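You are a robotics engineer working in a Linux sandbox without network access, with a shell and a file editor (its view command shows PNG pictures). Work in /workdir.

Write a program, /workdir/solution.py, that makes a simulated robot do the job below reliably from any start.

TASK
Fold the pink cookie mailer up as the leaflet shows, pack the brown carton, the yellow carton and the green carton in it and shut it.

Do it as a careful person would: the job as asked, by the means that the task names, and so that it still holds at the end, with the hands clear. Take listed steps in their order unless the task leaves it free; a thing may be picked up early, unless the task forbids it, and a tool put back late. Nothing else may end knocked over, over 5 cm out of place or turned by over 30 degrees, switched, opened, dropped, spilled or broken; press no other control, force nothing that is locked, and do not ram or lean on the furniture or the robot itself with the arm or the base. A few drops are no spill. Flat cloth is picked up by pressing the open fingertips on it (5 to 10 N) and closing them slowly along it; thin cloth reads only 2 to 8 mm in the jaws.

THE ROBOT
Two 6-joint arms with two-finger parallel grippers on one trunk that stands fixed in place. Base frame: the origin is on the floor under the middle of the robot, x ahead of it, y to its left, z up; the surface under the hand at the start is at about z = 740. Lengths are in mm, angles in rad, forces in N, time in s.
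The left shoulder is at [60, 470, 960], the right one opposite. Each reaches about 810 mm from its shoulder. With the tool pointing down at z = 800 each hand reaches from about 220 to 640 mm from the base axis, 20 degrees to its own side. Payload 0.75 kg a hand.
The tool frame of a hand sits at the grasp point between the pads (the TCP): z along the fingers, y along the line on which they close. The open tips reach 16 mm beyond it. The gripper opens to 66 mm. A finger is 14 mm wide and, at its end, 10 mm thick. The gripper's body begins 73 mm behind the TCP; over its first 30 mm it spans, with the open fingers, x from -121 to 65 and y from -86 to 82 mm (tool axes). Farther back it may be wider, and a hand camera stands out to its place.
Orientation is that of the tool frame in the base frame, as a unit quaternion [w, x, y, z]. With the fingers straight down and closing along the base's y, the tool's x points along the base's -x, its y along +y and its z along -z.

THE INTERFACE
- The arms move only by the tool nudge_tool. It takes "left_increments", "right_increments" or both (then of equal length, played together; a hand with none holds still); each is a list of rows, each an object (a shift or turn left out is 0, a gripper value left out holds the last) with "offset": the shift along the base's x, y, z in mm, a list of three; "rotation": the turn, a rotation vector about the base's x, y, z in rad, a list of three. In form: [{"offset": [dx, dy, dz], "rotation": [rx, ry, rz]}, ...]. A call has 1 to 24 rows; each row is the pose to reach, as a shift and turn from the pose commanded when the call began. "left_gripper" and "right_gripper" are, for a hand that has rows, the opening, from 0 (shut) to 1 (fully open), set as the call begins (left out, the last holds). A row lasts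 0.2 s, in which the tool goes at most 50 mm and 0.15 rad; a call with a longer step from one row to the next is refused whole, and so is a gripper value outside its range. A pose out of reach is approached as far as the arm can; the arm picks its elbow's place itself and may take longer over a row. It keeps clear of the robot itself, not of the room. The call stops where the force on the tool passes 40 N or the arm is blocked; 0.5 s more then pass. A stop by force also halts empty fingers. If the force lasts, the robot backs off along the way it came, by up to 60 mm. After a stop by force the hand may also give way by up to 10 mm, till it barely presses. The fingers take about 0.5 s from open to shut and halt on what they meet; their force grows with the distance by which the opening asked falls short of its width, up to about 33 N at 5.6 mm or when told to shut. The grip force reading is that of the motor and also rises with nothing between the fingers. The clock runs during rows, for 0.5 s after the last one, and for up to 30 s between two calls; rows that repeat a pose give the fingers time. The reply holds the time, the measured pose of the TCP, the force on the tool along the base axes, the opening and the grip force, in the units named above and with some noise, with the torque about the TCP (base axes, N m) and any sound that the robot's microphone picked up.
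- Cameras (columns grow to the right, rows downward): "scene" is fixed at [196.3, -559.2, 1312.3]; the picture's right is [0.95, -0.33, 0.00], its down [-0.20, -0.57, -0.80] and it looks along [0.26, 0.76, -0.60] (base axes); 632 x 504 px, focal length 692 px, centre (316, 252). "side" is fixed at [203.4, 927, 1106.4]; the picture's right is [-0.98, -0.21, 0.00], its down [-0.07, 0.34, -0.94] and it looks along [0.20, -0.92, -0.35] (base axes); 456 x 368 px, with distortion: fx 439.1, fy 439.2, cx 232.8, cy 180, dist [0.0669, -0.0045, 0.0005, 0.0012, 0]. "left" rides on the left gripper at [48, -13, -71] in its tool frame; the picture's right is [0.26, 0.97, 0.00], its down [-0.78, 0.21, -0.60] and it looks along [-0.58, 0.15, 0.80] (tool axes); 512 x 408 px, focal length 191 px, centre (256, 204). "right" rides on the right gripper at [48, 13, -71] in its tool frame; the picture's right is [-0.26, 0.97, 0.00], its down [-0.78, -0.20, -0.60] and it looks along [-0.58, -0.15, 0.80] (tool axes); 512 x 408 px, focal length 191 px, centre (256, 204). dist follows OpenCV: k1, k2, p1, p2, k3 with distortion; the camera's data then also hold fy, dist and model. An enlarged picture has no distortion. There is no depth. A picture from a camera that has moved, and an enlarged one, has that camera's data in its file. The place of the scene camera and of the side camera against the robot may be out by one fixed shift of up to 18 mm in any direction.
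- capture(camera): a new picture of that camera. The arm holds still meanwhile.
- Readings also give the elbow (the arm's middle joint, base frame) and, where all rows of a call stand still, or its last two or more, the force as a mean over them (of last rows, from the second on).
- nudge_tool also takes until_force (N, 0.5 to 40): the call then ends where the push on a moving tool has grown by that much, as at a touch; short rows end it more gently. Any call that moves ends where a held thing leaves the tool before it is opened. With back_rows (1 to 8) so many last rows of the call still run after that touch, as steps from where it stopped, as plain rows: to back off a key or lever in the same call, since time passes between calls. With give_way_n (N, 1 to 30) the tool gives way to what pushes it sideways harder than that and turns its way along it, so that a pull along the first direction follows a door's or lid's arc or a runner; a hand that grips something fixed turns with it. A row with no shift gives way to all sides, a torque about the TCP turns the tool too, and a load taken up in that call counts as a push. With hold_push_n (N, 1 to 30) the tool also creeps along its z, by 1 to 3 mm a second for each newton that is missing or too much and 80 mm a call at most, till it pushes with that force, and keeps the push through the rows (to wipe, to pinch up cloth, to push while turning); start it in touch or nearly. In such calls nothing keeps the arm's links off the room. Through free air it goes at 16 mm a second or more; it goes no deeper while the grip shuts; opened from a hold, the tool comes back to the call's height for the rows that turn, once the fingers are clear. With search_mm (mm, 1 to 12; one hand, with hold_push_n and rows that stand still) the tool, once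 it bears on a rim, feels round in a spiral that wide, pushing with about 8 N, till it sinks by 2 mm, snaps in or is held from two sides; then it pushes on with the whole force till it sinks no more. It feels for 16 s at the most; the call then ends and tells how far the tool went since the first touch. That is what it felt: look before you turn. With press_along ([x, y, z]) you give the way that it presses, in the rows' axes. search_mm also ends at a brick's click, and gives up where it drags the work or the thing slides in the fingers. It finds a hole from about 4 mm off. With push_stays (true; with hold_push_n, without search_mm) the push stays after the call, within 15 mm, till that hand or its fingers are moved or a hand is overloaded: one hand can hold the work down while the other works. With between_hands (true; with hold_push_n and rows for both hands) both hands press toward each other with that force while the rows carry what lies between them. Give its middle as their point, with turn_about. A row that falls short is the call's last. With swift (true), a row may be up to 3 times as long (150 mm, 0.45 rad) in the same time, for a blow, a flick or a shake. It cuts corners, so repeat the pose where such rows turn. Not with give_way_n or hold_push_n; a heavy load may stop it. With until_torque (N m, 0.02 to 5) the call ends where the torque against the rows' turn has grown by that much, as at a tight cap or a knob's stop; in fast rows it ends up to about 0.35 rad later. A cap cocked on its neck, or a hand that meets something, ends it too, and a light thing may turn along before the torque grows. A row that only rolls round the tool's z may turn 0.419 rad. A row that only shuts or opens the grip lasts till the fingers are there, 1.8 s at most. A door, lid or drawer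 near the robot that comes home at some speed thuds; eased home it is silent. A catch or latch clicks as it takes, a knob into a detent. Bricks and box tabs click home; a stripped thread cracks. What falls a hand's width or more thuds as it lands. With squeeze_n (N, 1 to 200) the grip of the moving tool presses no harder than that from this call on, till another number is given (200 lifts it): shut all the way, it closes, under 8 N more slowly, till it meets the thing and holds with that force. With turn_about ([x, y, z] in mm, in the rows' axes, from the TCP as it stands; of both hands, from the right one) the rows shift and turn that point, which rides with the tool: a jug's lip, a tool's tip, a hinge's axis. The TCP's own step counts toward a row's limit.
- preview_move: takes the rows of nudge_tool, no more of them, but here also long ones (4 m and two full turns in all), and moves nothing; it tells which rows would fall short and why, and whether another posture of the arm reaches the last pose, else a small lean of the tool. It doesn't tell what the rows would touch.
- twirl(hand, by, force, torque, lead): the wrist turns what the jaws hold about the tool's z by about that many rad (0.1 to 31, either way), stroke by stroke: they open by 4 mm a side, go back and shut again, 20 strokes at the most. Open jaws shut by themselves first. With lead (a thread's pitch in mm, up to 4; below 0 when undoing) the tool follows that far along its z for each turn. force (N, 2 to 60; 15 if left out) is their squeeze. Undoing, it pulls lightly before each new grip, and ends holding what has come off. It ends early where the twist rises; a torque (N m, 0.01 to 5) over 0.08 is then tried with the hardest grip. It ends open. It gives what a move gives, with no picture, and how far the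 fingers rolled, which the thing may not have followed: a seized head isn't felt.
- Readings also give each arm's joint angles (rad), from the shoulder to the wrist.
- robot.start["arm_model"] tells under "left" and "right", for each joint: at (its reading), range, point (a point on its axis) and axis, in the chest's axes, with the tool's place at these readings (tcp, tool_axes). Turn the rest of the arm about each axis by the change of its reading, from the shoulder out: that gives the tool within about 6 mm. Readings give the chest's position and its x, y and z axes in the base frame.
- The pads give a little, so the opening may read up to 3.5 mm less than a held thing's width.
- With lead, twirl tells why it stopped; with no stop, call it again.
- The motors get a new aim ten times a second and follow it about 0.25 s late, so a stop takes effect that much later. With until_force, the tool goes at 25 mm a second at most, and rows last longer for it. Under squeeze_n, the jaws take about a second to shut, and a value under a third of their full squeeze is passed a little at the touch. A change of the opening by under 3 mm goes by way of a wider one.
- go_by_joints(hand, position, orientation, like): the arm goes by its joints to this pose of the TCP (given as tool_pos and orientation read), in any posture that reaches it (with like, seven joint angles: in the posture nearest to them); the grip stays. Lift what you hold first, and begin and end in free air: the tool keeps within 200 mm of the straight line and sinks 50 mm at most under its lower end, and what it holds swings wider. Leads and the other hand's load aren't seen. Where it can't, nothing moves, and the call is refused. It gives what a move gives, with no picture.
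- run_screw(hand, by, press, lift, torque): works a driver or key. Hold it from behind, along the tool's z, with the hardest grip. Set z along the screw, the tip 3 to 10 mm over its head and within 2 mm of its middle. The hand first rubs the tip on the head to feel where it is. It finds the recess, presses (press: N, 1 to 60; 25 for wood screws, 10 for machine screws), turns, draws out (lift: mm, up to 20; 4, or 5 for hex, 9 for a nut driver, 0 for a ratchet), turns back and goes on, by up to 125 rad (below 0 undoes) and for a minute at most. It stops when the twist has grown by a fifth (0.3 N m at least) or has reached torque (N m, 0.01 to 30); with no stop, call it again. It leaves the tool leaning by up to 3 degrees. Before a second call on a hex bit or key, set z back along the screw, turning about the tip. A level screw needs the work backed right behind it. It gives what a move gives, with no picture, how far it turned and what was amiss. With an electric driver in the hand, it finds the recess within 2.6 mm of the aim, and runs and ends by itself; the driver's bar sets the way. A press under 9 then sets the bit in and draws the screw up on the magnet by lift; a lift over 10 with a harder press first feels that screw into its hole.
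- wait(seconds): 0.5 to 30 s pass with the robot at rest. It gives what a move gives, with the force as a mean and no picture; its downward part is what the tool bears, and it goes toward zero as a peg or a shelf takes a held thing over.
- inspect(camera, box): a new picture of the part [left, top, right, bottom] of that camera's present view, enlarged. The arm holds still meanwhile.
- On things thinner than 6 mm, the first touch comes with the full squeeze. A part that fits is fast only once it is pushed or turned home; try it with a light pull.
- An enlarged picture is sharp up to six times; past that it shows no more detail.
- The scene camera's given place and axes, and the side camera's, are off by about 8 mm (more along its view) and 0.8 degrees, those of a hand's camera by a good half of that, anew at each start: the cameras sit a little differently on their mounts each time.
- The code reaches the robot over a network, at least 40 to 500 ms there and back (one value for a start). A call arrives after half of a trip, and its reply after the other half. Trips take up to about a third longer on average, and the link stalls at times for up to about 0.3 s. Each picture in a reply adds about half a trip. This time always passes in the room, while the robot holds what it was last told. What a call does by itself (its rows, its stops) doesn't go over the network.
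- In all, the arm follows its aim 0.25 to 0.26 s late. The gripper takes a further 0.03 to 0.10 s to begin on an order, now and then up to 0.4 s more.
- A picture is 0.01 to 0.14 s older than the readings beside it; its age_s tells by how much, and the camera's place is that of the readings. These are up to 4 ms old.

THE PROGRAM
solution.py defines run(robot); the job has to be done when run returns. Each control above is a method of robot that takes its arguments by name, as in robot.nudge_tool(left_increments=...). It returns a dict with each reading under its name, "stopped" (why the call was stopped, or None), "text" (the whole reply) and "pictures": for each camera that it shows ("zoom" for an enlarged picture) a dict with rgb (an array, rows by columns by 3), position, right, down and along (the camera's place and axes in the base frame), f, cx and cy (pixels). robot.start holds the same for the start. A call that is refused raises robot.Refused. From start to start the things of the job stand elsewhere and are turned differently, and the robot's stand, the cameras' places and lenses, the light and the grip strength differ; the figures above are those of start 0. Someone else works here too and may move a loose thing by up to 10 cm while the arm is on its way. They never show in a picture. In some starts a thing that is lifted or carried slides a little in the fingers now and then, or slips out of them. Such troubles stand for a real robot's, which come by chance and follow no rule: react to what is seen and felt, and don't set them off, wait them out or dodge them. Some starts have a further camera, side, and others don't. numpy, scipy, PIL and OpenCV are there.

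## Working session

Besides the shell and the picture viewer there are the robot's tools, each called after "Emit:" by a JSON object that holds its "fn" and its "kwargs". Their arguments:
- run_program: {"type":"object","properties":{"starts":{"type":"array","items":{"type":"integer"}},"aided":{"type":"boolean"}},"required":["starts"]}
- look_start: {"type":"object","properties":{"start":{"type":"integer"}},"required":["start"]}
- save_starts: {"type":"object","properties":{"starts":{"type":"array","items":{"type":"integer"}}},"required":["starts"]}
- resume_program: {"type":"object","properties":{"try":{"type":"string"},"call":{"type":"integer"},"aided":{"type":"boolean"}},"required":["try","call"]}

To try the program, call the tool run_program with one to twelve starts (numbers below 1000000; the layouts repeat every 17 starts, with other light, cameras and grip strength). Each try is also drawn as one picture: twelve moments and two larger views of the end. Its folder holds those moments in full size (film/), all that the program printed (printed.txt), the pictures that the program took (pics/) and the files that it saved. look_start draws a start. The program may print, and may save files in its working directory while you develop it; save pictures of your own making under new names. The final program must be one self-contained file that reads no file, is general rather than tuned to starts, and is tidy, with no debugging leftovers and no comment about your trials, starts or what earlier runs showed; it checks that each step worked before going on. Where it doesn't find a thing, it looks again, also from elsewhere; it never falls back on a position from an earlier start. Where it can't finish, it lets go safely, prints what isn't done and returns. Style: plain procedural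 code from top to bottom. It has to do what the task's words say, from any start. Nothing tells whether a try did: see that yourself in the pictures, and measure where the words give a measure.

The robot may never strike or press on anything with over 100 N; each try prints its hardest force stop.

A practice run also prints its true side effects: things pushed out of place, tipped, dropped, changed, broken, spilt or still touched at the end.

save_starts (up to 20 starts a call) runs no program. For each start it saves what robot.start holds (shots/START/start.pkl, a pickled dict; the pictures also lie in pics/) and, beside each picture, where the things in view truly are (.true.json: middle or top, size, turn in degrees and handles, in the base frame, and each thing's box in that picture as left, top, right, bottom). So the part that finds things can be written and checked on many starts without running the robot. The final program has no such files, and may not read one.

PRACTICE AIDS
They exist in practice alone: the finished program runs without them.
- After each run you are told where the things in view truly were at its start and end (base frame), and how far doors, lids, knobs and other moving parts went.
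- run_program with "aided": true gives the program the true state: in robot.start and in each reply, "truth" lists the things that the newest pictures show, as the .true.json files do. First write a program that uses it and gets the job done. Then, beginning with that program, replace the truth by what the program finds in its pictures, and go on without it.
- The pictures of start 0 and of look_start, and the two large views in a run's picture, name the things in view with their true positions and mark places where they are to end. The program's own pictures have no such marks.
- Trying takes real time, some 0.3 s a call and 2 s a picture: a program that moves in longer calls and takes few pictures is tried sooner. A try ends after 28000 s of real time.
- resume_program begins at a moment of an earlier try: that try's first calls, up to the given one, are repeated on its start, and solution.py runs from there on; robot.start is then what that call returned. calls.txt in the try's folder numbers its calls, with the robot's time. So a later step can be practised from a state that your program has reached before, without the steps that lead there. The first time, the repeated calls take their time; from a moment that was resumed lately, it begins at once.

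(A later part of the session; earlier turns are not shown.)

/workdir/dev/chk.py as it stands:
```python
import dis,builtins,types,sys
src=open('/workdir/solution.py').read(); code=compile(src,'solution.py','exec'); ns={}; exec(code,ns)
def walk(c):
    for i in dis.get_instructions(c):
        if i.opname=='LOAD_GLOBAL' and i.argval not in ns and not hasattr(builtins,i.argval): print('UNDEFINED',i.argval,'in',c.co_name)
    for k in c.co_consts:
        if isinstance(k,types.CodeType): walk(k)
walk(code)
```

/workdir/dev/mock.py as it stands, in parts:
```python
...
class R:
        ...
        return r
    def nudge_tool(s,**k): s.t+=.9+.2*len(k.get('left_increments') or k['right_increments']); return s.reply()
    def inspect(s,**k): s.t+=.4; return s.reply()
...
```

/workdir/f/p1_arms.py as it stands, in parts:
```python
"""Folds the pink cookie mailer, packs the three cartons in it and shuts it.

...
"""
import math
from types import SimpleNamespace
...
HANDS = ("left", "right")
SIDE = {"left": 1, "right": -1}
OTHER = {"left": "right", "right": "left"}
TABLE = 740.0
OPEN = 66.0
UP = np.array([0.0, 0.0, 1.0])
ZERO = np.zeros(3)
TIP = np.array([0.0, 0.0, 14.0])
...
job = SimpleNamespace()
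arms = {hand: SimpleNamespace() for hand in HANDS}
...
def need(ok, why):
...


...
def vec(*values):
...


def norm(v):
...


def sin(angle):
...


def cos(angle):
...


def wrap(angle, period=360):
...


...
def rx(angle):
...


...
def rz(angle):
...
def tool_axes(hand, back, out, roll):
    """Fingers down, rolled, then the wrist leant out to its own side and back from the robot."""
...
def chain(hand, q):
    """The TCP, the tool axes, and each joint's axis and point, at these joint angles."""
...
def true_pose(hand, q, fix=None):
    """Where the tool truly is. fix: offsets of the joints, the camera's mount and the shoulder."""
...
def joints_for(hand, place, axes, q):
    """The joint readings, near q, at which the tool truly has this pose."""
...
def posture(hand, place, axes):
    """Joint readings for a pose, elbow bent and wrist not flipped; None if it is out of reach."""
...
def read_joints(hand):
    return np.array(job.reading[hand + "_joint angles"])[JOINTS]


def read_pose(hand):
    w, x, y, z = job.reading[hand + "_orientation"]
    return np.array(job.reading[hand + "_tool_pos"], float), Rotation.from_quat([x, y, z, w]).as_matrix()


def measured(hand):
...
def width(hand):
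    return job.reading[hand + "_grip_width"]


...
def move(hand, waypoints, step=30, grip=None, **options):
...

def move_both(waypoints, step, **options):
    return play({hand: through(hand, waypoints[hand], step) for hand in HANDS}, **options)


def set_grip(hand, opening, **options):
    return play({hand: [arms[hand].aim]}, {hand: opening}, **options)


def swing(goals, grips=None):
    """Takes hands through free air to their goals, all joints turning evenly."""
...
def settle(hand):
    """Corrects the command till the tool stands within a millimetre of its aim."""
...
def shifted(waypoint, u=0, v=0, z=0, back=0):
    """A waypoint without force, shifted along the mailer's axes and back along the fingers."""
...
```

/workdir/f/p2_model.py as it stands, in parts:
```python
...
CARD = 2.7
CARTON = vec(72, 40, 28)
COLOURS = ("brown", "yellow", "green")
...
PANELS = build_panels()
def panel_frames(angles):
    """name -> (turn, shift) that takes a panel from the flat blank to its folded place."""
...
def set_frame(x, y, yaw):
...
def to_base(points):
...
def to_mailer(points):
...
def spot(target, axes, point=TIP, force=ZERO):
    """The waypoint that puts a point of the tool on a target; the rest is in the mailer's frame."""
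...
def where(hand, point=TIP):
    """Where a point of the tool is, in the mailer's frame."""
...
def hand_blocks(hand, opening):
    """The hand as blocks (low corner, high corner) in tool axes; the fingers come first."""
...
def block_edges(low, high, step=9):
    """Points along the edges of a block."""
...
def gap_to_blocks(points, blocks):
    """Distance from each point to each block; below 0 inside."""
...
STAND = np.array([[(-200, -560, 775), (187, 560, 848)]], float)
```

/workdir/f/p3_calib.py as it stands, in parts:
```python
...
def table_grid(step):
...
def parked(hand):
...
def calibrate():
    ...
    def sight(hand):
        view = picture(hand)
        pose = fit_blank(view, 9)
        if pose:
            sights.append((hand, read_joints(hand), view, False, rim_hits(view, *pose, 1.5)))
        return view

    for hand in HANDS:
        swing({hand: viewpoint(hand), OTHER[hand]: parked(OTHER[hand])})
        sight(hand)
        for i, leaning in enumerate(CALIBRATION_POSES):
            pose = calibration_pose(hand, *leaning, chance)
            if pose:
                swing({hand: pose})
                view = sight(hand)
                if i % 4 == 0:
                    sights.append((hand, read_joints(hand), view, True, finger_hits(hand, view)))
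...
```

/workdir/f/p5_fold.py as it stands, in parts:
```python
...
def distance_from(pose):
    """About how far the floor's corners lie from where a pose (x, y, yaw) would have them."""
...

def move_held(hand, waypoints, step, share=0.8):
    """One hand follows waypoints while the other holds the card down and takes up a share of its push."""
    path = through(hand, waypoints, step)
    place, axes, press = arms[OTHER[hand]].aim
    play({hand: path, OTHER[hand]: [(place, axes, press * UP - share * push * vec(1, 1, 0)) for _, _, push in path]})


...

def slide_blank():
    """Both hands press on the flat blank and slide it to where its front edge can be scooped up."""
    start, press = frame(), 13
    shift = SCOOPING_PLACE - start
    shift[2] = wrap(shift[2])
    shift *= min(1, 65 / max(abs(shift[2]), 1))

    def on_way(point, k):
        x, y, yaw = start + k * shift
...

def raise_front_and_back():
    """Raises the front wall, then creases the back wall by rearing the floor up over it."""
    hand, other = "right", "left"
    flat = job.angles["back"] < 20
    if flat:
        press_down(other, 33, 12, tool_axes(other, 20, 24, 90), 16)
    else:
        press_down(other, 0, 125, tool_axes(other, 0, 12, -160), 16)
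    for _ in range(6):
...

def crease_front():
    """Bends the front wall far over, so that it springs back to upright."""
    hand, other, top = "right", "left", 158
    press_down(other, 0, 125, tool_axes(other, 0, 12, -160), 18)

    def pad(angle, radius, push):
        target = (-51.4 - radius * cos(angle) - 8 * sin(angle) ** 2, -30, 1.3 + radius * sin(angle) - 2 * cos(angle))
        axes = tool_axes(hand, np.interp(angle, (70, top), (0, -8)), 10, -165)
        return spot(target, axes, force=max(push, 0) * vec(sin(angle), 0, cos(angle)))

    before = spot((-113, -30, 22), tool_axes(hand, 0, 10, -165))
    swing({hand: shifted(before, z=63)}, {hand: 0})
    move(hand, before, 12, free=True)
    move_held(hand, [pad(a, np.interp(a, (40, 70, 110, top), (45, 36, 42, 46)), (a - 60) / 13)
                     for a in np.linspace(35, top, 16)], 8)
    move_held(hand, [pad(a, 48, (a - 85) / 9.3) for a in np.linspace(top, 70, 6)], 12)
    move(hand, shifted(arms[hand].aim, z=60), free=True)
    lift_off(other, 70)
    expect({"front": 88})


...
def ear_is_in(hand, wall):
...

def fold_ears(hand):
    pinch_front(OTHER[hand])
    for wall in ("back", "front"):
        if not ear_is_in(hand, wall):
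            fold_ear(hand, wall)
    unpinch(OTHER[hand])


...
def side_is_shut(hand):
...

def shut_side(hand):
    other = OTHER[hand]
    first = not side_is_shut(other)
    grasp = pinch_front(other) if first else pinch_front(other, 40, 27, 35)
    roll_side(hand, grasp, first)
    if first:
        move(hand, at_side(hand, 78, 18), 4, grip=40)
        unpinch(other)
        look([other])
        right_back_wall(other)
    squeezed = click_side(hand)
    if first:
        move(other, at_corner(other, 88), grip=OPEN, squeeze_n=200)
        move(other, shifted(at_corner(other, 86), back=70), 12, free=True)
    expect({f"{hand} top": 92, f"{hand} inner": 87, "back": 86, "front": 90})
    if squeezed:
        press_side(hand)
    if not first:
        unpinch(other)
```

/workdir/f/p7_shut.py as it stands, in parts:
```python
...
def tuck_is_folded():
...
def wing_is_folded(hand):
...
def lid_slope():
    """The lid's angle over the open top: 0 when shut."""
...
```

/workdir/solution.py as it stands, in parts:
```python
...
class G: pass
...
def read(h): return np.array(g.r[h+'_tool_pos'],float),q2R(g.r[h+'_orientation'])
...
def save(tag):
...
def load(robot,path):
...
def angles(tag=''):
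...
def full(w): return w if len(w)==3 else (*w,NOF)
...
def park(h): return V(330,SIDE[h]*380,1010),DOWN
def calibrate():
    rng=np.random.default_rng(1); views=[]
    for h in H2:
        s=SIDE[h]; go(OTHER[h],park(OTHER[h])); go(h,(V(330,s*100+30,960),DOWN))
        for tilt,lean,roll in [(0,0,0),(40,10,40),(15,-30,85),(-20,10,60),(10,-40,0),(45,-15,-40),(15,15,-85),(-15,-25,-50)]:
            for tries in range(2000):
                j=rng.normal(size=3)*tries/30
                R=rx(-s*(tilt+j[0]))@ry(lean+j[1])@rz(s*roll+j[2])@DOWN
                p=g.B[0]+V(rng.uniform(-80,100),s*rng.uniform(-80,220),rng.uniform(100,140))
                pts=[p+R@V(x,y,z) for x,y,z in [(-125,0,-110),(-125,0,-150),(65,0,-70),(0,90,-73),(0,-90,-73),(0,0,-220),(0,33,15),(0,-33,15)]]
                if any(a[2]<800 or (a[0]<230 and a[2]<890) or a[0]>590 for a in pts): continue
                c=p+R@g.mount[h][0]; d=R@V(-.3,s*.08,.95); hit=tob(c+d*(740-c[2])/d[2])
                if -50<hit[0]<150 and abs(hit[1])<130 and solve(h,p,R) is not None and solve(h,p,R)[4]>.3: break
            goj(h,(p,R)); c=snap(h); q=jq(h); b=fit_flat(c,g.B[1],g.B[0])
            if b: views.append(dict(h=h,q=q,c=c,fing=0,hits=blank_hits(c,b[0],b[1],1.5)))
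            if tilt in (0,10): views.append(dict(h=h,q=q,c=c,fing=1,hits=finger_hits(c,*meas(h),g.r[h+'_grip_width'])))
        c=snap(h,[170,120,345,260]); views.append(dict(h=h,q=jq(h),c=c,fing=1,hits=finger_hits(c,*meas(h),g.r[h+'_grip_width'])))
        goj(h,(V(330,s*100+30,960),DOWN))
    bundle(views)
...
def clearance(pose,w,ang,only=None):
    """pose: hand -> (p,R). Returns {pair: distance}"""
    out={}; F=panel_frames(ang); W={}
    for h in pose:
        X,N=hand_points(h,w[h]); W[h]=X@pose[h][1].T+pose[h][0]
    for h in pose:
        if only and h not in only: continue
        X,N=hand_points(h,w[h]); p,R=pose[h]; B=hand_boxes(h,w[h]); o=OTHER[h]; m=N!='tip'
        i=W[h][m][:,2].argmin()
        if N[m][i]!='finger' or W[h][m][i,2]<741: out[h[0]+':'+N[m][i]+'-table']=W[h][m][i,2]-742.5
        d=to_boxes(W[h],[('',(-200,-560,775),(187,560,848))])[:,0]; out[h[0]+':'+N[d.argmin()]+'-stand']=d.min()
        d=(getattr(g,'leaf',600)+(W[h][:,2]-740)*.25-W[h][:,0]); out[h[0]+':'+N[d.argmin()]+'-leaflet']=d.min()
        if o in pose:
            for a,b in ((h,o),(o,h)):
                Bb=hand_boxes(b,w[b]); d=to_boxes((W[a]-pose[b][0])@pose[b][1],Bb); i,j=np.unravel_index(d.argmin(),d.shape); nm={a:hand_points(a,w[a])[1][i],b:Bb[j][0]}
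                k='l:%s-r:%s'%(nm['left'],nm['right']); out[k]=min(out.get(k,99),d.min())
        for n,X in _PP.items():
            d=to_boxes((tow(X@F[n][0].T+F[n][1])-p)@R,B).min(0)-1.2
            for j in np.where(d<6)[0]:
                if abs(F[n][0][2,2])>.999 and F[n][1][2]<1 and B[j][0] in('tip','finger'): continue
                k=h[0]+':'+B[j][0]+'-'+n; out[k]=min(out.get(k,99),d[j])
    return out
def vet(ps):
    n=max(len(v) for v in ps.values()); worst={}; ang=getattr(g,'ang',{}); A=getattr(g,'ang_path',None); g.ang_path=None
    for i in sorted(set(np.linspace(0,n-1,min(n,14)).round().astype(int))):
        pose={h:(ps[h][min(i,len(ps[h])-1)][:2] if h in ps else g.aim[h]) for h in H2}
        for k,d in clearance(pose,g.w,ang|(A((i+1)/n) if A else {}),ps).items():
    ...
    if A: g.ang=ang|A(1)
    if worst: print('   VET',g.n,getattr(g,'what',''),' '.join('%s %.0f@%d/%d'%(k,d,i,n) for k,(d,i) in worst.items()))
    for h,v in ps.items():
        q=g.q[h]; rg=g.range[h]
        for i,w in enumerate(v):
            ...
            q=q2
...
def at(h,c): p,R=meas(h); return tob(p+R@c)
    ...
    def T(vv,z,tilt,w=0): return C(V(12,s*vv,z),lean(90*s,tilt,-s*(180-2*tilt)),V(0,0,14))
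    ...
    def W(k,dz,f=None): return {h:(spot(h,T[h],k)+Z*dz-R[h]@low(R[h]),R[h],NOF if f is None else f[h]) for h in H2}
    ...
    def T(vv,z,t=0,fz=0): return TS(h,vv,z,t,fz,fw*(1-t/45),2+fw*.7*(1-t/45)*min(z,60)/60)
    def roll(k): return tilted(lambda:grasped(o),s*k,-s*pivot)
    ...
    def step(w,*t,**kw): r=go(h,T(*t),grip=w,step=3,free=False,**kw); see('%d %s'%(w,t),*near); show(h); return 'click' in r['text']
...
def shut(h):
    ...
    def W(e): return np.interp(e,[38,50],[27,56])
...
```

View /workdir/v/a.png

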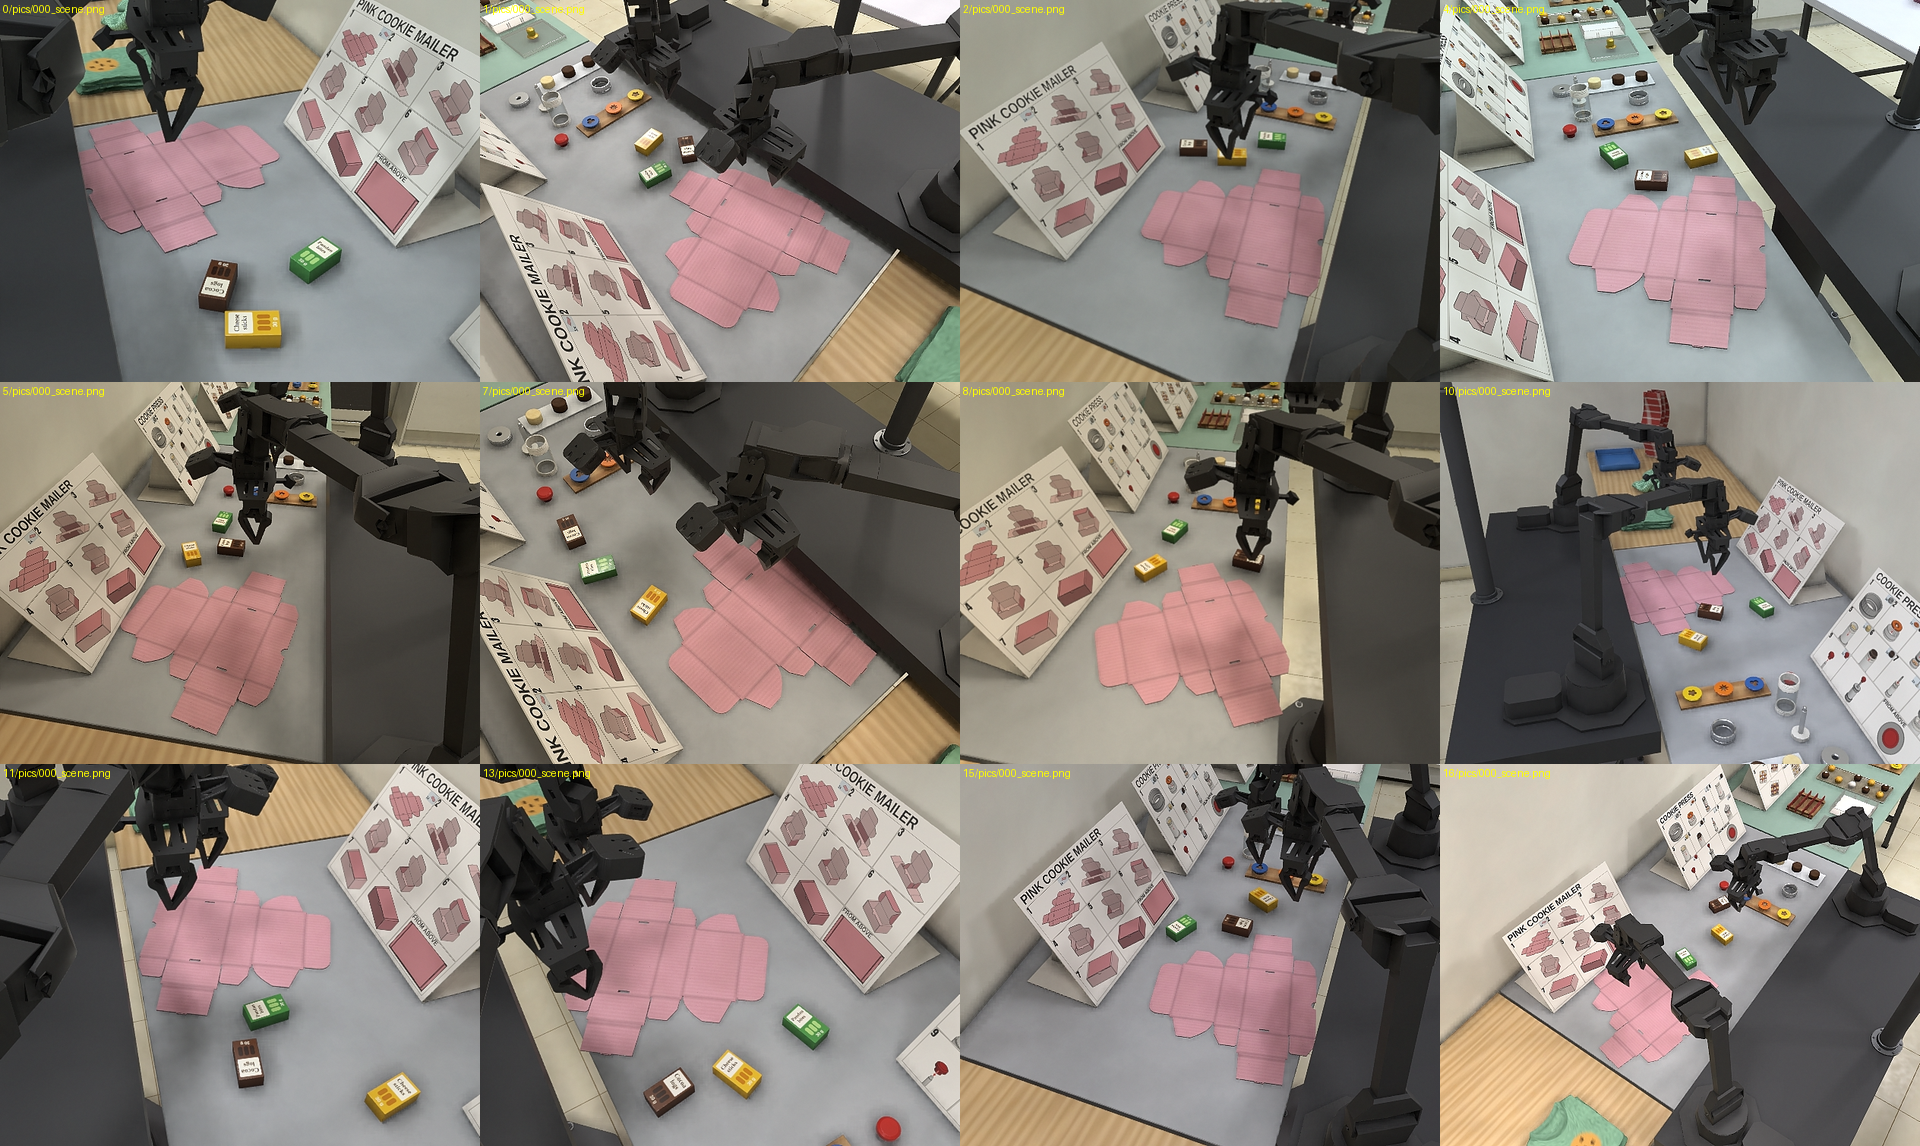

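```bash
cd /workdir; cat >> f/p2_model.py <<'EOF'
CARTON_EDGES = block_edges(-CARTON / 2, CARTON / 2)


def hand_points(hand, opening):
    return np.vstack([block_edges(*block, 20) for block in hand_blocks(hand, opening)])


def room(hand, waypoint, opening, obstacles):
    """The least gap between a hand at a waypoint and the robot's stand or any of the given points."""
    place, axes, _ = waypoint
    to_stand = gap_to_blocks(hand_points(hand, opening) @ axes.T + place, STAND).min()
    return min(to_stand, gap_to_blocks((obstacles - place) @ axes, hand_blocks(hand, opening)).min())


def mailer_points():
    """Points along the outlines of all panels, in the base frame."""
    points = []
    for name, (turn, shift) in panel_frames(job.angles).items():
        outline = np.c_[PANELS[name][3], np.full(len(PANELS[name][3]), CARD / 2)]
        for a, b in zip(outline, np.roll(outline, -1, 0)):
            points.append(np.linspace(a, b, math.ceil(norm(b - a) / 10), endpoint=False) @ turn.T + shift)
    return to_base(np.vstack(points))


def carton_points(pose):
    """Points along the edges of a carton that lies at (x, y, yaw) on the table."""
    return CARTON_EDGES @ rz(pose[2]).T + vec(*pose[:2], TABLE + CARTON[2] / 2)
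EOF
cat > f/p4_look.py <<'EOF'


# ---------------------------------------------------------------- looking at the mailer

def viewpoint(hand, busy=False):
    """A pose from which a hand's camera has a free view of the mailer; busy: the other hand is at work."""
    s, other = SIDE[hand], OTHER[hand]
    place, axes, _ = arms[other].aim
    obstacles = hand_points(other, arms[other].opening) @ axes.T + place + (0 if busy else 1000 * UP)
    for turn, lean, distance in ((35, 30, 300), (20, 35, 310), (0, 38, 320), (-20, 38, 320), (0, 45, 370)):
        axes = rz(s * turn) @ tool_axes(hand, 0, lean, -90)
        ray = rz(s * turn) @ vec(0, -s * sin(lean + 13), -cos(lean + 13))
        pose = (to_base((10, 0, 50)) - distance * ray - axes @ arms[hand].mount[0], axes, ZERO)
        q = posture(hand, *pose[:2])
        if q is not None and q[4] > 0.35 and room(hand, pose, OPEN, obstacles) > 45:
            return pose
    return parked(hand)


def expect(angles):
    job.angles.update(angles)
    job.changed.update(angles)


def views_of_mailer(cameras):
    points = mailer_points()
    points = np.vstack([points + 25 * way for way in np.vstack([np.eye(3), -np.eye(3)])])
    views = [picture(name, points) for name in cameras]
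    return [view for view in views if view]


def look(hands=HANDS):
    swing({hand: viewpoint(hand, len(hands) == 1) for hand in hands}, {hand: OPEN for hand in hands})
    track(views_of_mailer([name for name in job.trusted if name in hands or name not in HANDS]))


def confirm(hand):
    track(views_of_mailer([hand, "scene"]), True)


def track(views, quick=False):
    pass


def find_cartons():
    views = []
    for y in (-330, -130):
        swing({"right": (vec(400, y, TABLE + 260), tool_axes("right", 0, 0, -90), ZERO), "left": parked("left")},
              {"right": OPEN})
        views.append(picture("right"))
        if y == -330:
            area = vec((215, -350, TABLE), (635, -350, TABLE), (215, 75, TABLE), (635, 75, TABLE))
            views += [picture(name, area) for name in job.trusted if name not in HANDS]
    fit_cartons([view for view in views if view], COLOURS)


def look_at_carton(colour):
    middle = vec(*job.cartons[colour][:2], TABLE + 14)
    fit_cartons([picture("right", middle + 70 * np.vstack([np.eye(3), -np.eye(3)]))], [colour])


def fit_cartons(views, colours):
    pass
EOF
cat > f/p6_pack.py <<'EOF'


# ---------------------------------------------------------------- the cartons

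SLOTS = (45.5, -45.5, 0)
PACKING_PITCH = -18
GRASP_HEIGHT = 15
GRASP_OPENING = 56
HAND_LANE = vec((345, -190), (410, -190), (410, -330), (345, -330))


def work_area():
    """For each cell of the table's grid, its distance from where the mailer and the low hands will pass."""
    grid = table_grid(5)
    free = np.ones(grid.shape[:2], np.uint8)
    outlines = [HAND_LANE]
    stops = [frame(), SCOOPING_PLACE, *REARING_WAY, WAY_HOME, HOME]
    for leg, (start, end) in enumerate(zip(stops, stops[1:])):
        for x, y, yaw in np.linspace(start, start + np.r_[end[:2] - start[:2], wrap(end[2] - start[2])], 12):
            outlines += [np.array(panel[3]) @ rz(yaw)[:2, :2].T + (x, y) for name, panel in PANELS.items()
                         if leg < 3 or name.split()[-1] in ("floor", "outer", "top", "inner")]
    for outline in outlines:
        cv2.fillPoly(free, [np.round((outline - grid[0, 0, :2]) / 5).astype(np.int32)], 0)
    return 5 * cv2.distanceTransform(free, cv2.DIST_L2, 5)


def gap_to_work(pose):
    columns, rows = np.round((carton_points(pose)[:, :2] - table_grid(5)[0, 0, :2]) / 5).astype(int).T
    return job.work_area[rows, columns].min()


def in_the_way():
    return [colour for colour in COLOURS if gap_to_work(job.cartons[colour]) < 14]


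def obstacles_for(colour):
    return np.vstack([mailer_points()] + [carton_points(job.cartons[c]) for c in COLOURS if c != colour])


def over_carton(pose, turn, pitch, lean=0):
    axes = rz(pose[2] + turn) @ rx(lean) @ tool_axes("right", pitch, 0, -180)
    return vec(*pose[:2], TABLE + GRASP_HEIGHT) - axes @ TIP, axes, ZERO


def best_grasp(pose, obstacles, pitches, leans=(0,)):
    """The (turn, pitch, lean) that suits best to take a carton at a pose; None if none does."""
    found = []
    for turn, pitch, lean in itertools.product((0, 180), pitches, leans):
        grasp = over_carton(pose, turn, pitch, lean)
        postures = [posture("right", *w[:2]) for w in (grasp, shifted(grasp, z=70), shifted(grasp, back=110))]
        if all(q is not None and q[4] > 0.3 and abs(q[5]) < 2.9 for q in postures):
            gap = min(room("right", shifted(grasp, back=back), GRASP_OPENING, obstacles) for back in (0, 25, 110))
            strain = max(0, 0.6 - min(q[4] for q in postures)) + max(0, max(q[2] for q in postures) - 2.6)
            if gap > 3:
                found.append((abs(lean) + abs(pitch) / 4 + 40 * strain - min(gap, 20), (turn, pitch, lean)))
    return min(found)[1] if found else None


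def take_carton(colour, way):
    """Picks a carton up in one of the ways that best_grasp tells."""
    hand, seen = "right", job.cartons[colour].copy()
    grasp = over_carton(seen, *way)
    swing({hand: shifted(grasp, z=60, back=110), "left": parked("left")}, {hand: OPEN})
    move(hand, shifted(grasp, back=110), free=True)
    look_at_carton(colour)
    pose = job.cartons[colour]
    pose[2] = seen[2] + wrap(pose[2] - seen[2], 180)
    need(norm(pose - seen) < 15, f"the {colour} carton has moved")
    grasp = over_carton(pose, *way)
    move(hand, shifted(grasp, back=25), 20, grip=GRASP_OPENING, free=True)
    settle(hand)
    move(hand, grasp, 8, free=True)
    set_grip(hand, 0, squeeze_n=15)
    set_grip(hand, 0)
    need(35 < width(hand) < 44, f"the {colour} carton isn't in the fingers")
    job.carrying = True
    move(hand, shifted(grasp, z=70), 20)


def release_carton(opening):
    need(width("right") > 35, "the carton has slipped from the fingers")
    job.carrying = False
    set_grip("right", opening, squeeze_n=200)


def free_spot(colour, pitch):
    """A pose out of the way at which a carton can be set down and later be taken for packing."""
    obstacles, now = obstacles_for(colour), job.cartons[colour]
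    others = np.vstack([carton_points(job.cartons[c]) for c in COLOURS if c != colour])[:, :2]
    spots = [vec(x, y, 0) for x in range(290, 575, 10) for y in range(-250, -150, 10)]
    for pose in sorted(spots, key=lambda pose: norm(pose[:2] - now[:2]) / 4 + pose[1]):
        beside = (np.abs(others - pose[:2]) - (CARTON[:2] / 2 + (14, 34))).max(1).min()
        if beside > 0 and gap_to_work(pose) > 19 and best_grasp(pose, obstacles, [PACKING_PITCH]):
            way = best_grasp(pose, obstacles, [pitch])
            if way:
                return over_carton(pose, *way), pose
    return None


def set_aside(colours):
    """Moves the first of these cartons for which there is a grasp and a free spot."""
    for colour in colours:
        way = best_grasp(job.cartons[colour], obstacles_for(colour), (0, -18, 18, -30, 30), (0, -8, 8, -15, 15))
        found = way and free_spot(colour, way[1])
        if found:
            break
    need(found, "there is no way to set a carton aside")
    take_carton(colour, way)
    down, job.cartons[colour] = found
    swing({"right": shifted(down, z=70)})
    move("right", shifted(down, z=12), 15, free=True)
    move("right", shifted(down, z=1), 5)
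    release_carton(GRASP_OPENING)
    move("right", [shifted(down, back=45), shifted(down, back=45, z=90)], 25, free=True)


def clear_work_area():
    job.work_area = work_area()
    set_aside(sorted(in_the_way(), key=lambda colour: job.cartons[colour][1]))


def is_packed(colour):
    u, v, _ = to_mailer(carton_points(job.cartons[colour])).T
    return u.min() > -44 and u.max() < 50 and np.abs(v).max() < 79


def pack(colour, slot):
    hand = "right"
    way = best_grasp(job.cartons[colour], obstacles_for(colour), [PACKING_PITCH])
    if not way:
        return set_aside([colour])

    def over_slot(z, v=slot):
        return spot((4, v, z), tool_axes(hand, PACKING_PITCH, 0, -180))

    take_carton(colour, way)
    place, axes, _ = arms[hand].aim
    move(hand, (vec(place[0], min(place[1], job.origin[1] - 220), TABLE + 140), axes, ZERO), 25)
    swing({hand: over_slot(125, -220)})
    move(hand, over_slot(105), 25)
    look(["left"])
    move(hand, over_slot(84), 10, free=True)
    settle(hand)
    move(hand, over_slot(28 if slot else 32), 8)
    release_carton(46)
    job.cartons[colour] = vec(*to_base((4, slot, 0))[:2], job.yaw)
    move(hand, over_slot(70), 10)
    move(hand, [over_slot(115), over_slot(150, -200)], 25, free=True)
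EOF
cat > f/p8_run.py <<'EOF'


# ---------------------------------------------------------------- the job

def let_go():
    """Stops pressing, opens the fingers a little, and draws both hands back and up."""
    job.carrying = False
    for hand in HANDS:
        try:
            move(hand, shifted(arms[hand].aim), grip=min(OPEN, width(hand) + 22), squeeze_n=200)
            if arms[hand].aim[0][2] < TABLE + 230:
                move(hand, shifted(arms[hand].aim, back=50), 12)
                move(hand, shifted(arms[hand].aim, v=SIDE[hand] * 60, z=TABLE + 250 - arms[hand].aim[0][2]), 20)
        except Trouble as trouble:
            print(f"the {hand} hand couldn't draw back: {trouble}")


def until(done, step, *arguments, tries=4, then=look):
    """Takes a step and looks, again and again, till what the step is for holds."""
    for _ in range(tries):
        if done():
            return
        try:
            step(*arguments)
        except Trouble as trouble:
            print(f"{step.__name__}: {trouble}")
            let_go()
        then()
    need(done(), f"{step.__name__} didn't work")


def look_at_everything():
    look()
    find_cartons()


def run(robot):
    set_up(robot)
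    job.carrying, job.cartons = False, {}
    job.angles, job.changed = {name: 0.0 for name in PANELS if name != "floor"}, set()
    try:
        calibrate()
        find_cartons()
        job.work_area = work_area()
        until(lambda: not in_the_way(), clear_work_area, tries=7, then=find_cartons)
        until(lambda: distance_from(SCOOPING_PLACE) < 25, slide_blank)
        until(lambda: job.angles["back"] > 55, raise_front_and_back)
        until(lambda: job.angles["front"] > 78, crease_front)
        for hand in HANDS:
            until(lambda: ear_is_in(hand, "back") and ear_is_in(hand, "front"), fold_ears, hand)
        for hand in HANDS:
            until(lambda: side_is_shut(hand), shut_side, hand)
        find_cartons()
        for colour, slot in zip(COLOURS, SLOTS):
            until(lambda: is_packed(colour), pack, colour, slot, then=look_at_everything)
        until(lambda: tuck_is_folded() and wing_is_folded("left"), fold_flaps, "left")
        until(lambda: wing_is_folded("right"), fold_flaps, "right")
        until(lambda: lid_slope() < 76, lower_lid)
        until(tuck_is_in, lead_tuck_in)
        until(lid_is_shut, press_lid)
        print("The mailer is folded, packed and shut.")
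    except Trouble as trouble:
        print("Not done:", trouble)
        let_go()
    swing({hand: parked(hand) for hand in HANDS})
EOF
sed -i 's/^import math$/import itertools\nimport math/' f/p1_arms.py
cat > f/dev.py <<'EOF'


# ================= DEV =================
import pickle, sys, time, traceback
np.set_printoptions(precision=1, suppress=True, linewidth=200)
D = SimpleNamespace(n=0, T={}, pics=0, looks=[], step='', k=0, off=None, calls=[], fmax=0, t0=time.time())
TN = {'front': 'front wall', 'back': 'back wall', 'lid': 'lid', 'tuck': 'tuck flap'}
for _h in HANDS:
    TN.update({f'{_h} {a}': f'{_h} {b}' for a, b in (('front ear', 'front ear'), ('back ear', 'back ear'), ('wing', 'lid wing'), ('outer', 'outer wall'), ('top', 'wall top'), ('inner', 'inner wall'))})
def short(k): return ''.join(w[0] for w in k.split()) if ' ' in k else k
def note(reply):
    for x in reply.get('truth') or []: D.T[x['name'].replace('pink cookie mailer ', '')] = dict(x, n=D.pics)
_call = call
def call(control, **arguments):
    D.n += 1
    r = _call(control, **arguments)
    if r.get('pictures'): D.pics += 1; note(r)
    if 'left_tool_pos' in r:
        f = sys._getframe(1); names = []
        while f and len(names) < 7: names.append(f'{f.f_code.co_name}:{f.f_lineno}'); f = f.f_back
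        names = [x for x in names if x.split(':')[0] not in ('send', 'play', 'move', 'move_both', 'set_grip', 'swing', 'move_held', 'until', 'run', '_run')]
        x = ' | '.join(l for l in r['text'].split('\n') if l and not l.startswith(('t:', 'left_', 'right_', 'chest', 'left joints', 'right joints', 'stops so')))
        s = f'{D.n} t{r["t"]:.0f} {"<".join(names[:2])} '
        if hasattr(job, 'origin'):
            for h in HANDS:
                if h + '_increments' in arguments:
                    s += f'{h[0]} tip{where(h)} err{(measured(h)[0] - arms[h].aim[0]) @ job.axes} F{np.array(r[h + "_contact_force"]) @ job.axes} w{width(h)} '
        D.calls.append(s + x[:200])
        if r['stopped'] and 'left the tool' not in r['stopped']: print('   STOP', s, r['stopped'][:80])
    return r
_picture = picture
def picture(name, points=None):
    v = _picture(name, points)
    if v: v['index'] = D.pics
    return v
def true_xy(c, yaw):
    o, p, a = D.off
    return vec(*(p + rz(a)[:2, :2] @ (vec(*c[:2]) - o)), yaw + a)
def true_frame():
    m = D.T['pink cookie mailer']; p = true_xy(m['centre'], m['yaw'] + 90); p[2] = wrap(p[2]); return p
def record(kind, views, **more):
    D.looks.append(dict(kind=kind, step=D.step, n=D.n, caller=[f.name for f in traceback.extract_stack()[-6:-2]], views=[{k: v for k, v in w.items() if k not in ('rgb', 'pink', 'hidden') and not k.startswith('_')} for w in views],
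        frame=frame(), angles=dict(job.angles), changed=set(job.changed), cartons={k: v.copy() for k, v in job.cartons.items()}, T=dict(D.T), off=D.off,
        hands={h: (*measured(h), width(h), read_joints(h)) for h in HANDS}, **more))
def fresh(name, views): return name in D.T and views and D.T[name]['n'] >= min(v['index'] for v in views)
def state():
    return ' '.join(f'{short(k)}={a:.0f}' for k, a in job.angles.items() if abs(a) > 2.5) + f' {frame()}'
_track, _fit_cartons = track, fit_cartons
def track(views, quick=False):
    record('track', views, quick=quick)
    if VISION: return _track(views, quick)
    if fresh('pink cookie mailer', views):
        d = distance_from(true_frame())
        if d > 25: print(f'   {D.n} jump {frame()} -> {true_frame()} quick={quick}')
        need(not quick or d < 12, 'the mailer has moved')
        if not quick: set_frame(*true_frame())
    if not quick:
        for k, t in TN.items():
            if fresh(t, views): job.angles[k] = D.T[t]['now']
        job.changed = set()
    D.calls.append('      ' + state())
def fit_cartons(views, colours):
    record('cartons', views, colours=colours)
    if VISION: return _fit_cartons(views, colours)
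    for c in colours:
        if c + ' carton' in D.T:
            t = D.T[c + ' carton']; p = true_xy(t['centre'], t['yaw'] + 90)
            if c in job.cartons and (norm(p[:2] - job.cartons[c][:2]) > 6 or t['tilt'] > 3): print(f'   {D.n} {c} {job.cartons[c]} -> {p} z {t["centre"][2]} tilt {t["tilt"]}')
            job.cartons[c] = p
    need(len(job.cartons) == 3, 'cartons unseen')
_calibrate = calibrate
def calibrate():
    if RESUME: return
    _calibrate(); m = D.T.get('pink cookie mailer')
    if m:
        D.off = (vec(*m['centre'][:2]), frame()[:2], wrap(job.yaw - m['yaw'] - 90))
        print('cal', D.n, job.reading['t'], frame(), 'off', D.off[1] - D.off[0], round(D.off[2], 1), job.trusted)
def dump():
    pickle.dump(dict(looks=D.looks, arms=arms, cameras={k: {a: b for a, b in v.items() if a != 'rgb'} for k, v in job.cameras.items()}), open('looks.pkl', 'wb')); open('trace.txt', 'w').write('\n'.join(D.calls) + '\n')
_until = until
def until(done, step, *arguments, **options):
    D.k += 1
    if RESUME and D.k < D.resume_k: return
    def wrapped(*a):
        D.step = step.__name__ + ''.join(' ' + str(x) for x in a)
        pickle.dump((dict((k, v) for k, v in vars(job).items() if k not in ('robot', 'reading')), arms, {k: v for k, v in vars(D).items() if k not in ('looks', 'calls')}), open(f'state_{D.n}.pkl', 'wb'))
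        print(f'{D.n} t{job.reading["t"]:.0f} {D.step} | {state()}'); D.calls.append('==== ' + D.step)
        if STOP and D.step.startswith(STOP): raise SystemExit
        return step(*a)
    wrapped.__name__ = step.__name__
    _until(done, wrapped, *arguments, **options)
_set_up = set_up
def set_up(robot):
    if not RESUME: note(robot.start); return _set_up(robot)
    job.robot, job.reading = robot, robot.start
_find_cartons = find_cartons
def find_cartons():
    if RESUME and not hasattr(D, 'resume_k'):
        j, a, d = pickle.load(open(RESUME, 'rb')); vars(job).update(j); arms.update(a); vars(D).update(d); D.resume_k = D.k; D.k = 0; D.pics = 0
        for t in D.T.values(): t['n'] = -1
        return
    if RESUME and D.k < D.resume_k: return
    _find_cartons()
_run = run
def run(robot):
    try: _run(robot)
    except SystemExit: pass
    except Exception: print(traceback.format_exc()[-900:])
    print(f'END {D.n} t{job.reading["t"]:.0f} real {time.time() - D.t0:.0f} pics {D.pics} | {state() if hasattr(job, "origin") else ""}'); dump()
EOF
cat > mk.sh <<'EOF'
#!/bin/bash
# mk.sh [VISION=0/1] [RESUME path or -] [STOP step]   ;  mk.sh final
cd /workdir; cat f/p?_*.py > solution.py
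if [ "$1" != final ]; then
  R=None; [ -n "$2" ] && [ "$2" != - ] && R="'/workdir/runs/$2'"
  echo -e "\nVISION, RESUME, STOP = ${1:-0}, $R, '$3'" >> solution.py; cat f/dev.py >> solution.py
fi
python3 dev/chk.py
EOF
chmod +x mk.sh
cat > dev/mock2.py <<'EOF'
"""Runs the final-style program on an ideal kinematic robot: only for vetting paths."""
import sys,pickle,glob,json,numpy as np,os,math,cv2,traceback
from scipy.spatial.transform import Rotation as Rot
src=''.join(open(f).read() for f in sorted(glob.glob('/workdir/f/p?_*.py')))
ns={}; exec(compile(src,'solution.py','exec'),ns); globals().update({k:v for k,v in ns.items() if not k.startswith('__')})
np.set_printoptions(precision=1,suppress=True,linewidth=200)
start=int(sys.argv[1]); STOP=sys.argv[2] if len(sys.argv)>2 else ''; T={}
for f in glob.glob(f'/workdir/shots/{start}/pics/*.true.json'):
    for t in json.load(open(f))['things']: T[t['name']]=t
def caller():
    n=[f'{f.name}:{f.lineno}' for f in traceback.extract_stack() if f.filename=='solution.py' and f.name not in ('send','play','move','move_both','set_grip','swing','move_held','until','run')]
    return '<'.join(n[::-1][:2])
class R:
    Refused=KeyError
    def __init__(s): s.start=pickle.load(open(f'/workdir/shots/{start}/start.pkl','rb')); s.t=0; s.n=0; s.pics=0
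    def reply(s):
        r=dict(s.start); r['text']=''; r['t']=s.t; s.n+=1; r['stopped']=None
        for h in HANDS:
            q=joints_for(h,*arms[h].aim[:2],arms[h].q); p,M=chain(h,q)[:2]; x,y,z,w=Rot.from_matrix(M).as_quat()
            r[h+'_tool_pos']=p; r[h+'_orientation']=[w,x,y,z]; r[h+'_joint angles']=np.insert(q,2,0); r[h+'_grip_width']=arms[h].opening or (40 if job.carrying else 8.5)
        return r
    def nudge_tool(s,**k): s.t+=.9+.2*len(k.get('left_increments') or k['right_increments']); return s.reply()
    def inspect(s,**k): s.t+=.4; s.pics+=1; return s.reply()
    capture=inspect
NAMES=['tip']*2+['finger']*8+['rail','plate','cam','d405','mount','body','wrist']
_HP={}
def hp(h,w):
    k=(h,round(w))
    if k not in _HP:
        X=[block_edges(*b) for b in hand_blocks(h,w)]; _HP[k]=(np.vstack(X),np.concatenate([[n]*len(x) for n,x in zip(NAMES,X)]))
    return _HP[k]
_PP={}
for n_,p_ in PANELS.items():
    poly_=np.array(p_[3],np.float32); lo_,hi_=poly_.min(0),poly_.max(0)
    pts_=[(u,v) for u in np.arange(lo_[0]+3,hi_[0],8) for v in np.arange(lo_[1]+3,hi_[1],8) if cv2.pointPolygonTest(poly_,(float(u),float(v)),False)>0]
    pts_+=[tuple(x) for a,b in zip(poly_,np.roll(poly_,-1,0)) for x in np.linspace(a,b,max(2,int(norm(a-b)/5)))]
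    _PP[n_]=np.c_[np.array(pts_),np.full(len(pts_),1.2)]
H=np.full(table_grid(5).shape[:2],999.); G0=table_grid(5)[0,0,:2]
def clearance(pose,w,only,free):
    out={}; F=panel_frames(job.angles); W={h:hp(h,w[h])[0]@pose[h][1].T+pose[h][0] for h in pose}
    for h in only:
        X,N=hp(h,w[h]); p,A=pose[h]; B=hand_blocks(h,w[h]); o=OTHER[h]; m=N!='tip'
        if h=='right' and PH[0]:
            c=np.round((W[h][:,:2]-G0)/5).astype(int); np.minimum.at(H,(c[:,1],c[:,0]),W[h][:,2]-740)
        i=W[h][m][:,2].argmin()
        if N[m][i]!='finger' or W[h][m][i,2]<741: out[h[0]+':'+N[m][i]+'-table']=W[h][m][i,2]-742.5
        d=gap_to_blocks(W[h],STAND)[:,0]; out[h[0]+':'+N[d.argmin()]+'-stand']=d.min()
        d=(556+(W[h][:,2]-740)*.25-W[h][:,0])+(W[h][:,1]<-10)*99; out[h[0]+':'+N[d.argmin()]+'-leaflet']=d.min()
        for a,b in ((h,o),(o,h)):
            d=gap_to_blocks((W[a]-pose[b][0])@pose[b][1],hand_blocks(b,w[b])); i,j=np.unravel_index(d.argmin(),d.shape); nm={a:hp(a,w[a])[1][i],b:NAMES[j]}
            k='l:%s-r:%s'%(nm['left'],nm['right']); out[k]=min(out.get(k,99),d.min())
        for n,X in _PP.items():
            d=gap_to_blocks((to_base(X@F[n][0].T+F[n][1])-p)@A,B).min(0)-1.2
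            for j in np.where(d<12)[0]:
                if j<10 and not free: continue
                if j<10 and abs(F[n][0][2,2])>.999 and F[n][1][2]<1: continue
                k=h[0]+':'+NAMES[j]+'-'+n.replace('left ','L').replace('right ','R').replace(' ',''); out[k]=min(out.get(k,99),d[j])
        for c,cp in job.cartons.items():
            d=gap_to_blocks((carton_points(cp)-p)@A,B).min(0); j=d.argmin()
            if not job.carrying and 'take_carton' not in caller(): out[h[0]+':'+NAMES[j]+'-'+c]=d[j]
    return out
PH=[False]; _play=ns['play']
def play(paths,grips=None,free=False,again=True,**o):
    n=max(len(v) for v in paths.values()); worst={}; w={h:(grips or {}).get(h,arms[h].opening) for h in HANDS}
    if job.carrying: w['right']=40
    sw='swing' in [f.name for f in traceback.extract_stack()[-3:]]
    for i in sorted(set(np.linspace(0,n-1,min(n,12)).round().astype(int))):
        pose={h:(paths[h][min(i,len(paths[h])-1)][:2] if h in paths else arms[h].aim[:2]) for h in HANDS}
        for k,d in clearance(pose,w,paths,free).items():
            if d<(15 if '-r:' in k else 10 if sw or 'stand' in k or 'leaflet' in k else 6 if 'table' in k else 2) and d<worst.get(k,(99,))[0]: worst[k]=(d,i)
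    if worst: print('  ','SW' if sw else 'fr' if free else '  ',caller(),' '.join('%s %.0f@%d/%d'%(k,d,i,n) for k,(d,i) in sorted(worst.items(),key=lambda x:x[1])[:4]))
    for h,v in paths.items():
        q=arms[h].q; rg=arms[h].limits
        for i,x in enumerate(v):
            q2=joints_for(h,x[0],x[1],q)
            if norm(true_pose(h,q2)[0]-x[0])>.5 or (q2<rg[:,0]+.05).any() or (q2>rg[:,1]-.05).any() or q2[2]<.2 or np.abs(q2-q).max()>.35 or q2[4]<.3: print('   REACH',caller(),h,i,n,np.round(q2,2).tolist()); break
            q=q2
    return _play(paths,grips,free,again,**o)
ns['play']=play
def cal():
    m=T['pink cookie mailer']; set_frame(*m['centre'][:2],wrap(m['yaw']+90)); job.trusted=['left','right','scene','side']
    job.cartons={c:vec(*T[c+' carton']['centre'][:2],T[c+' carton']['yaw']+90) for c in COLOURS}
    for h in HANDS: ns['swing']({h:ns['viewpoint'](h),OTHER[h]:parked(OTHER[h])})
ns['calibrate']=cal; ns['track']=ns['fit_cartons']=lambda *a,**k:None
_need=ns['need']; ns['need']=lambda ok,why:None if 'fingers' in why else _need(ok,why)
_until=ns['until']
def until(done,step,*a,**k):
    def wrapped(*b):
        PH[0]=step.__name__ in ('slide_blank','raise_front_and_back','crease_front','fold_ears','shut_side')
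        print('%.0f %s %s'%(r.t,step.__name__,b),{c:p.round().tolist() for c,p in job.cartons.items()} if step.__name__ in ('slide_blank','pack') else '')
        if STOP and step.__name__==STOP: raise SystemExit
        step(*b); PH[0]=False
    wrapped.__name__=step.__name__; _until(done,wrapped,*a,**k)
ns['until']=until
r=R()
try: ns['run'](r)
except SystemExit: pass
print('mock time %.0f s, calls %d, pics %d'%(r.t,r.n,r.pics)); np.save('/tmp/H.npy',H)
EOF
./mk.sh 0; time python3 dev/mock2.py 12 2>&1 | cut -c1-230
```

```text
12 clear_work_area () 
44 clear_work_area () 
79 clear_work_area () 
107 slide_blank () {'brown': [560.0, -250.0, 0.0], 'yellow': [470.0, -250.0, 0.0], 'green': [290.0, -250.0, 0.0]}
128 raise_front_and_back () 
   fr scoop_front:1064<raise_front_and_back:1099 r:rail-stand 2@7/10 r:finger-stand 7@2/10
   fr scoop_front:1065<raise_front_and_back:1099 r:rail-stand 3@0/3
      scoop_front:1068<raise_front_and_back:1099 r:rail-stand 4@1/3
      scoop_front:1069<raise_front_and_back:1099 r:rail-stand 5@0/8 r:plate-stand 10@4/8
      scoop_front:1073<raise_front_and_back:1099 r:plate-stand 10@1/16
   fr lift_off:953<raise_front_and_back:1109 l:rail-r:d405 14@1/3
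   REACH raise_front_and_back:1113 right 2 3 [1.03, 1.2, 0.54, 0.46, 1.38, -0.98]
      carry:975<raise_front_and_back:1115 r:rail-stand 2@7/8
      raise_front_and_back:1127 r:cam-stand 6@0/30
      raise_front_and_back:1135 r:rail-stand 7@8/9
243 crease_front () 
      crease_front:1154 l:plate-r:rail 12@15/18
      crease_front:1156 l:plate-r:rail 11@1/11
276 fold_ears ('left',) 
   fr fold_ear:1181<fold_ears:1196 l:plate-leaflet 8@7/8
      fold_ear:1182<fold_ears:1196 l:rail-Lwing 2@21/22 l:plate-leaflet 8@0/22
330 fold_ears ('right',) 
      fold_ear:1182<fold_ears:1196 r:rail-Rwing 2@21/22
385 shut_side ('left',) 
      roll_side:1232<shut_side:1289 l:plate-r:cam 14@14/15 l:rail-r:cam 14@11/15
   SW right_back_wall:1248<shut_side:1294 r:finger-Rwing 9@9/12
   fr shut_side:1298 r:finger-Rwing -5@0/6 r:tip-Rfrontear -5@0/6 r:tip-Rbackear -4@0/6 r:tip-back -3@0/6
   SW look:891 r:finger-Rwing 5@2/18
472 shut_side ('right',) 
   fr pinch_front:996<shut_side:1288 l:finger-Ltop 2@5/6
      roll_side:1232<shut_side:1289 l:cam-r:rail 11@11/15 l:cam-r:plate 11@13/15
      click_side:1260<shut_side:1295 l:cam-r:plate 15@0/3
545 pack ('brown', 45.5) {'brown': [560.0, -250.0, 0.0], 'yellow': [470.0, -250.0, 0.0], 'green': [290.0, -250.0, 0.0]}
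591 pack ('yellow', -45.5) {'brown': [379.0, 66.0, 0.0], 'yellow': [470.0, -250.0, 0.0], 'green': [290.0, -250.0, 0.0]}
639 pack ('green', 0) {'brown': [379.0, 66.0, 0.0], 'yellow': [379.0, -26.0, 0.0], 'green': [290.0, -250.0, 0.0]}
      release_carton:1386<pack:1448 r:tip-brown 1@0/1 r:tip-yellow 1@0/1
689 fold_flaps ('left',) 
   fr fold_tuck:1504<fold_flaps:1538 l:tip-tuck -5@0/6
   SW fold_wing:1518<fold_flaps:1541 l:tip-Lwing -3@13/22 l:finger-Lwing 1@13/22 l:plate-leaflet 9@21/22
   fr fold_wing:1519<fold_flaps:1541 l:finger-Lwing 2@3/4 l:plate-leaflet 10@0/4
756 fold_flaps ('right',) 
   SW fold_wing:1518<fold_flaps:1541 r:tip-Rwing -1@13/22 r:finger-Rwing -1@13/22
   fr fold_wing:1519<fold_flaps:1541 r:finger-Rwing 2@3/4
798 lower_lid () 
   fr lower_lid:1573 l:plate-stand 3@1/5
   REACH lower_lid:1573 left 3 5 [0.91, 0.59, 2.27, 2.71, 0.82, -3.01]
   fr lower_lid:1575 l:finger-front -2@0/1 l:tip-front 2@0/1
      lower_lid:1577 r:body-tuck -19@18/19 r:rail-tuck -13@13/19 r:rail-lid -11@18/19 r:cam-Rwing -9@18/19
      lower_lid:1578 r:body-tuck -15@0/18 r:rail-tuck -13@2/18 r:cam-Rwing -8@0/18 r:rail-lid -7@0/18
   fr lower_lid:1579 l:plate-stand 3@1/6
   REACH lower_lid:1579 left 0 6 [0.95, 0.66, 2.19, 2.76, 0.8, -3.02]
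826 lead_tuck_in () 
   SW lead_tuck_in:1604 r:tip-lid 3@7/14 r:tip-tuck 8@7/14 r:tip-Rwing 8@7/14
   REACH lead_tuck_in:1606 right 6 7 [0.6, 1.2, 0.77, 1.0, 1.22, -1.82]
   fr lead_tuck_in:1608 r:finger-lid -4@3/4 r:finger-back -4@3/4 r:tip-back -2@3/4 r:rail-lid -1@3/4
   REACH lead_tuck_in:1608 right 0 4 [0.61, 1.17, 0.83, 1.01, 1.2, -1.84]
      lead_tuck_in:1615 r:rail-lid -1@0/5 r:rail-Rwing 0@0/5
      lead_tuck_in:1615 r:rail-lid -1@0/5 r:rail-Rwing 0@0/5
      lead_tuck_in:1615 r:rail-lid -1@0/2 r:rail-Rwing 0@0/2
      lead_tuck_in:1615 r:rail-lid -1@0/2 r:rail-Rwing 0@0/2
      lead_tuck_in:1615 r:rail-lid -1@0/2 r:rail-Rwing 0@0/2 l:rail-tuck 0@0/2
      lead_tuck_in:1615 r:rail-lid -1@0/3 r:rail-Rwing 0@0/3
      lead_tuck_in:1615 r:rail-lid -1@0/3 r:rail-Rwing 0@0/3
      lead_tuck_in:1620 l:plate-stand -4@5/6 r:rail-lid -1@1/6 r:rail-Rwing 0@1/6
   REACH lead_tuck_in:1620 left 0 6 [0.98, 0.57, 2.14, 2.85, 0.68, -3.01]
      lead_tuck_in:1621 l:plate-stand -7@1/4
   REACH lead_tuck_in:1621 left 0 4 [1.03, 0.54, 2.18, 2.92, 0.69, -3.04]
   REACH lead_tuck_in:1622 left 0 7 [1.03, 0.42, 2.26, 2.9, 0.64, -3.02]
859 press_lid () 
      press_lid:1641 l:rail-lid -5@10/11 l:rail-tuck -1@10/11 l:rail-Lwing -0@10/11
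      press_lid:1642 l:rail-lid -6@1/2 l:rail-tuck -1@1/2 l:rail-Lwing -1@1/2
      press_lid:1643 l:rail-lid -5@0/11 l:rail-tuck -0@0/11 l:rail-Lwing 0@0/11
The mailer is folded, packed and shut.
mock time 883 s, calls 514, pics 166
real	1m35.758s
user	1m35.114s
sys	0m0.286s
```

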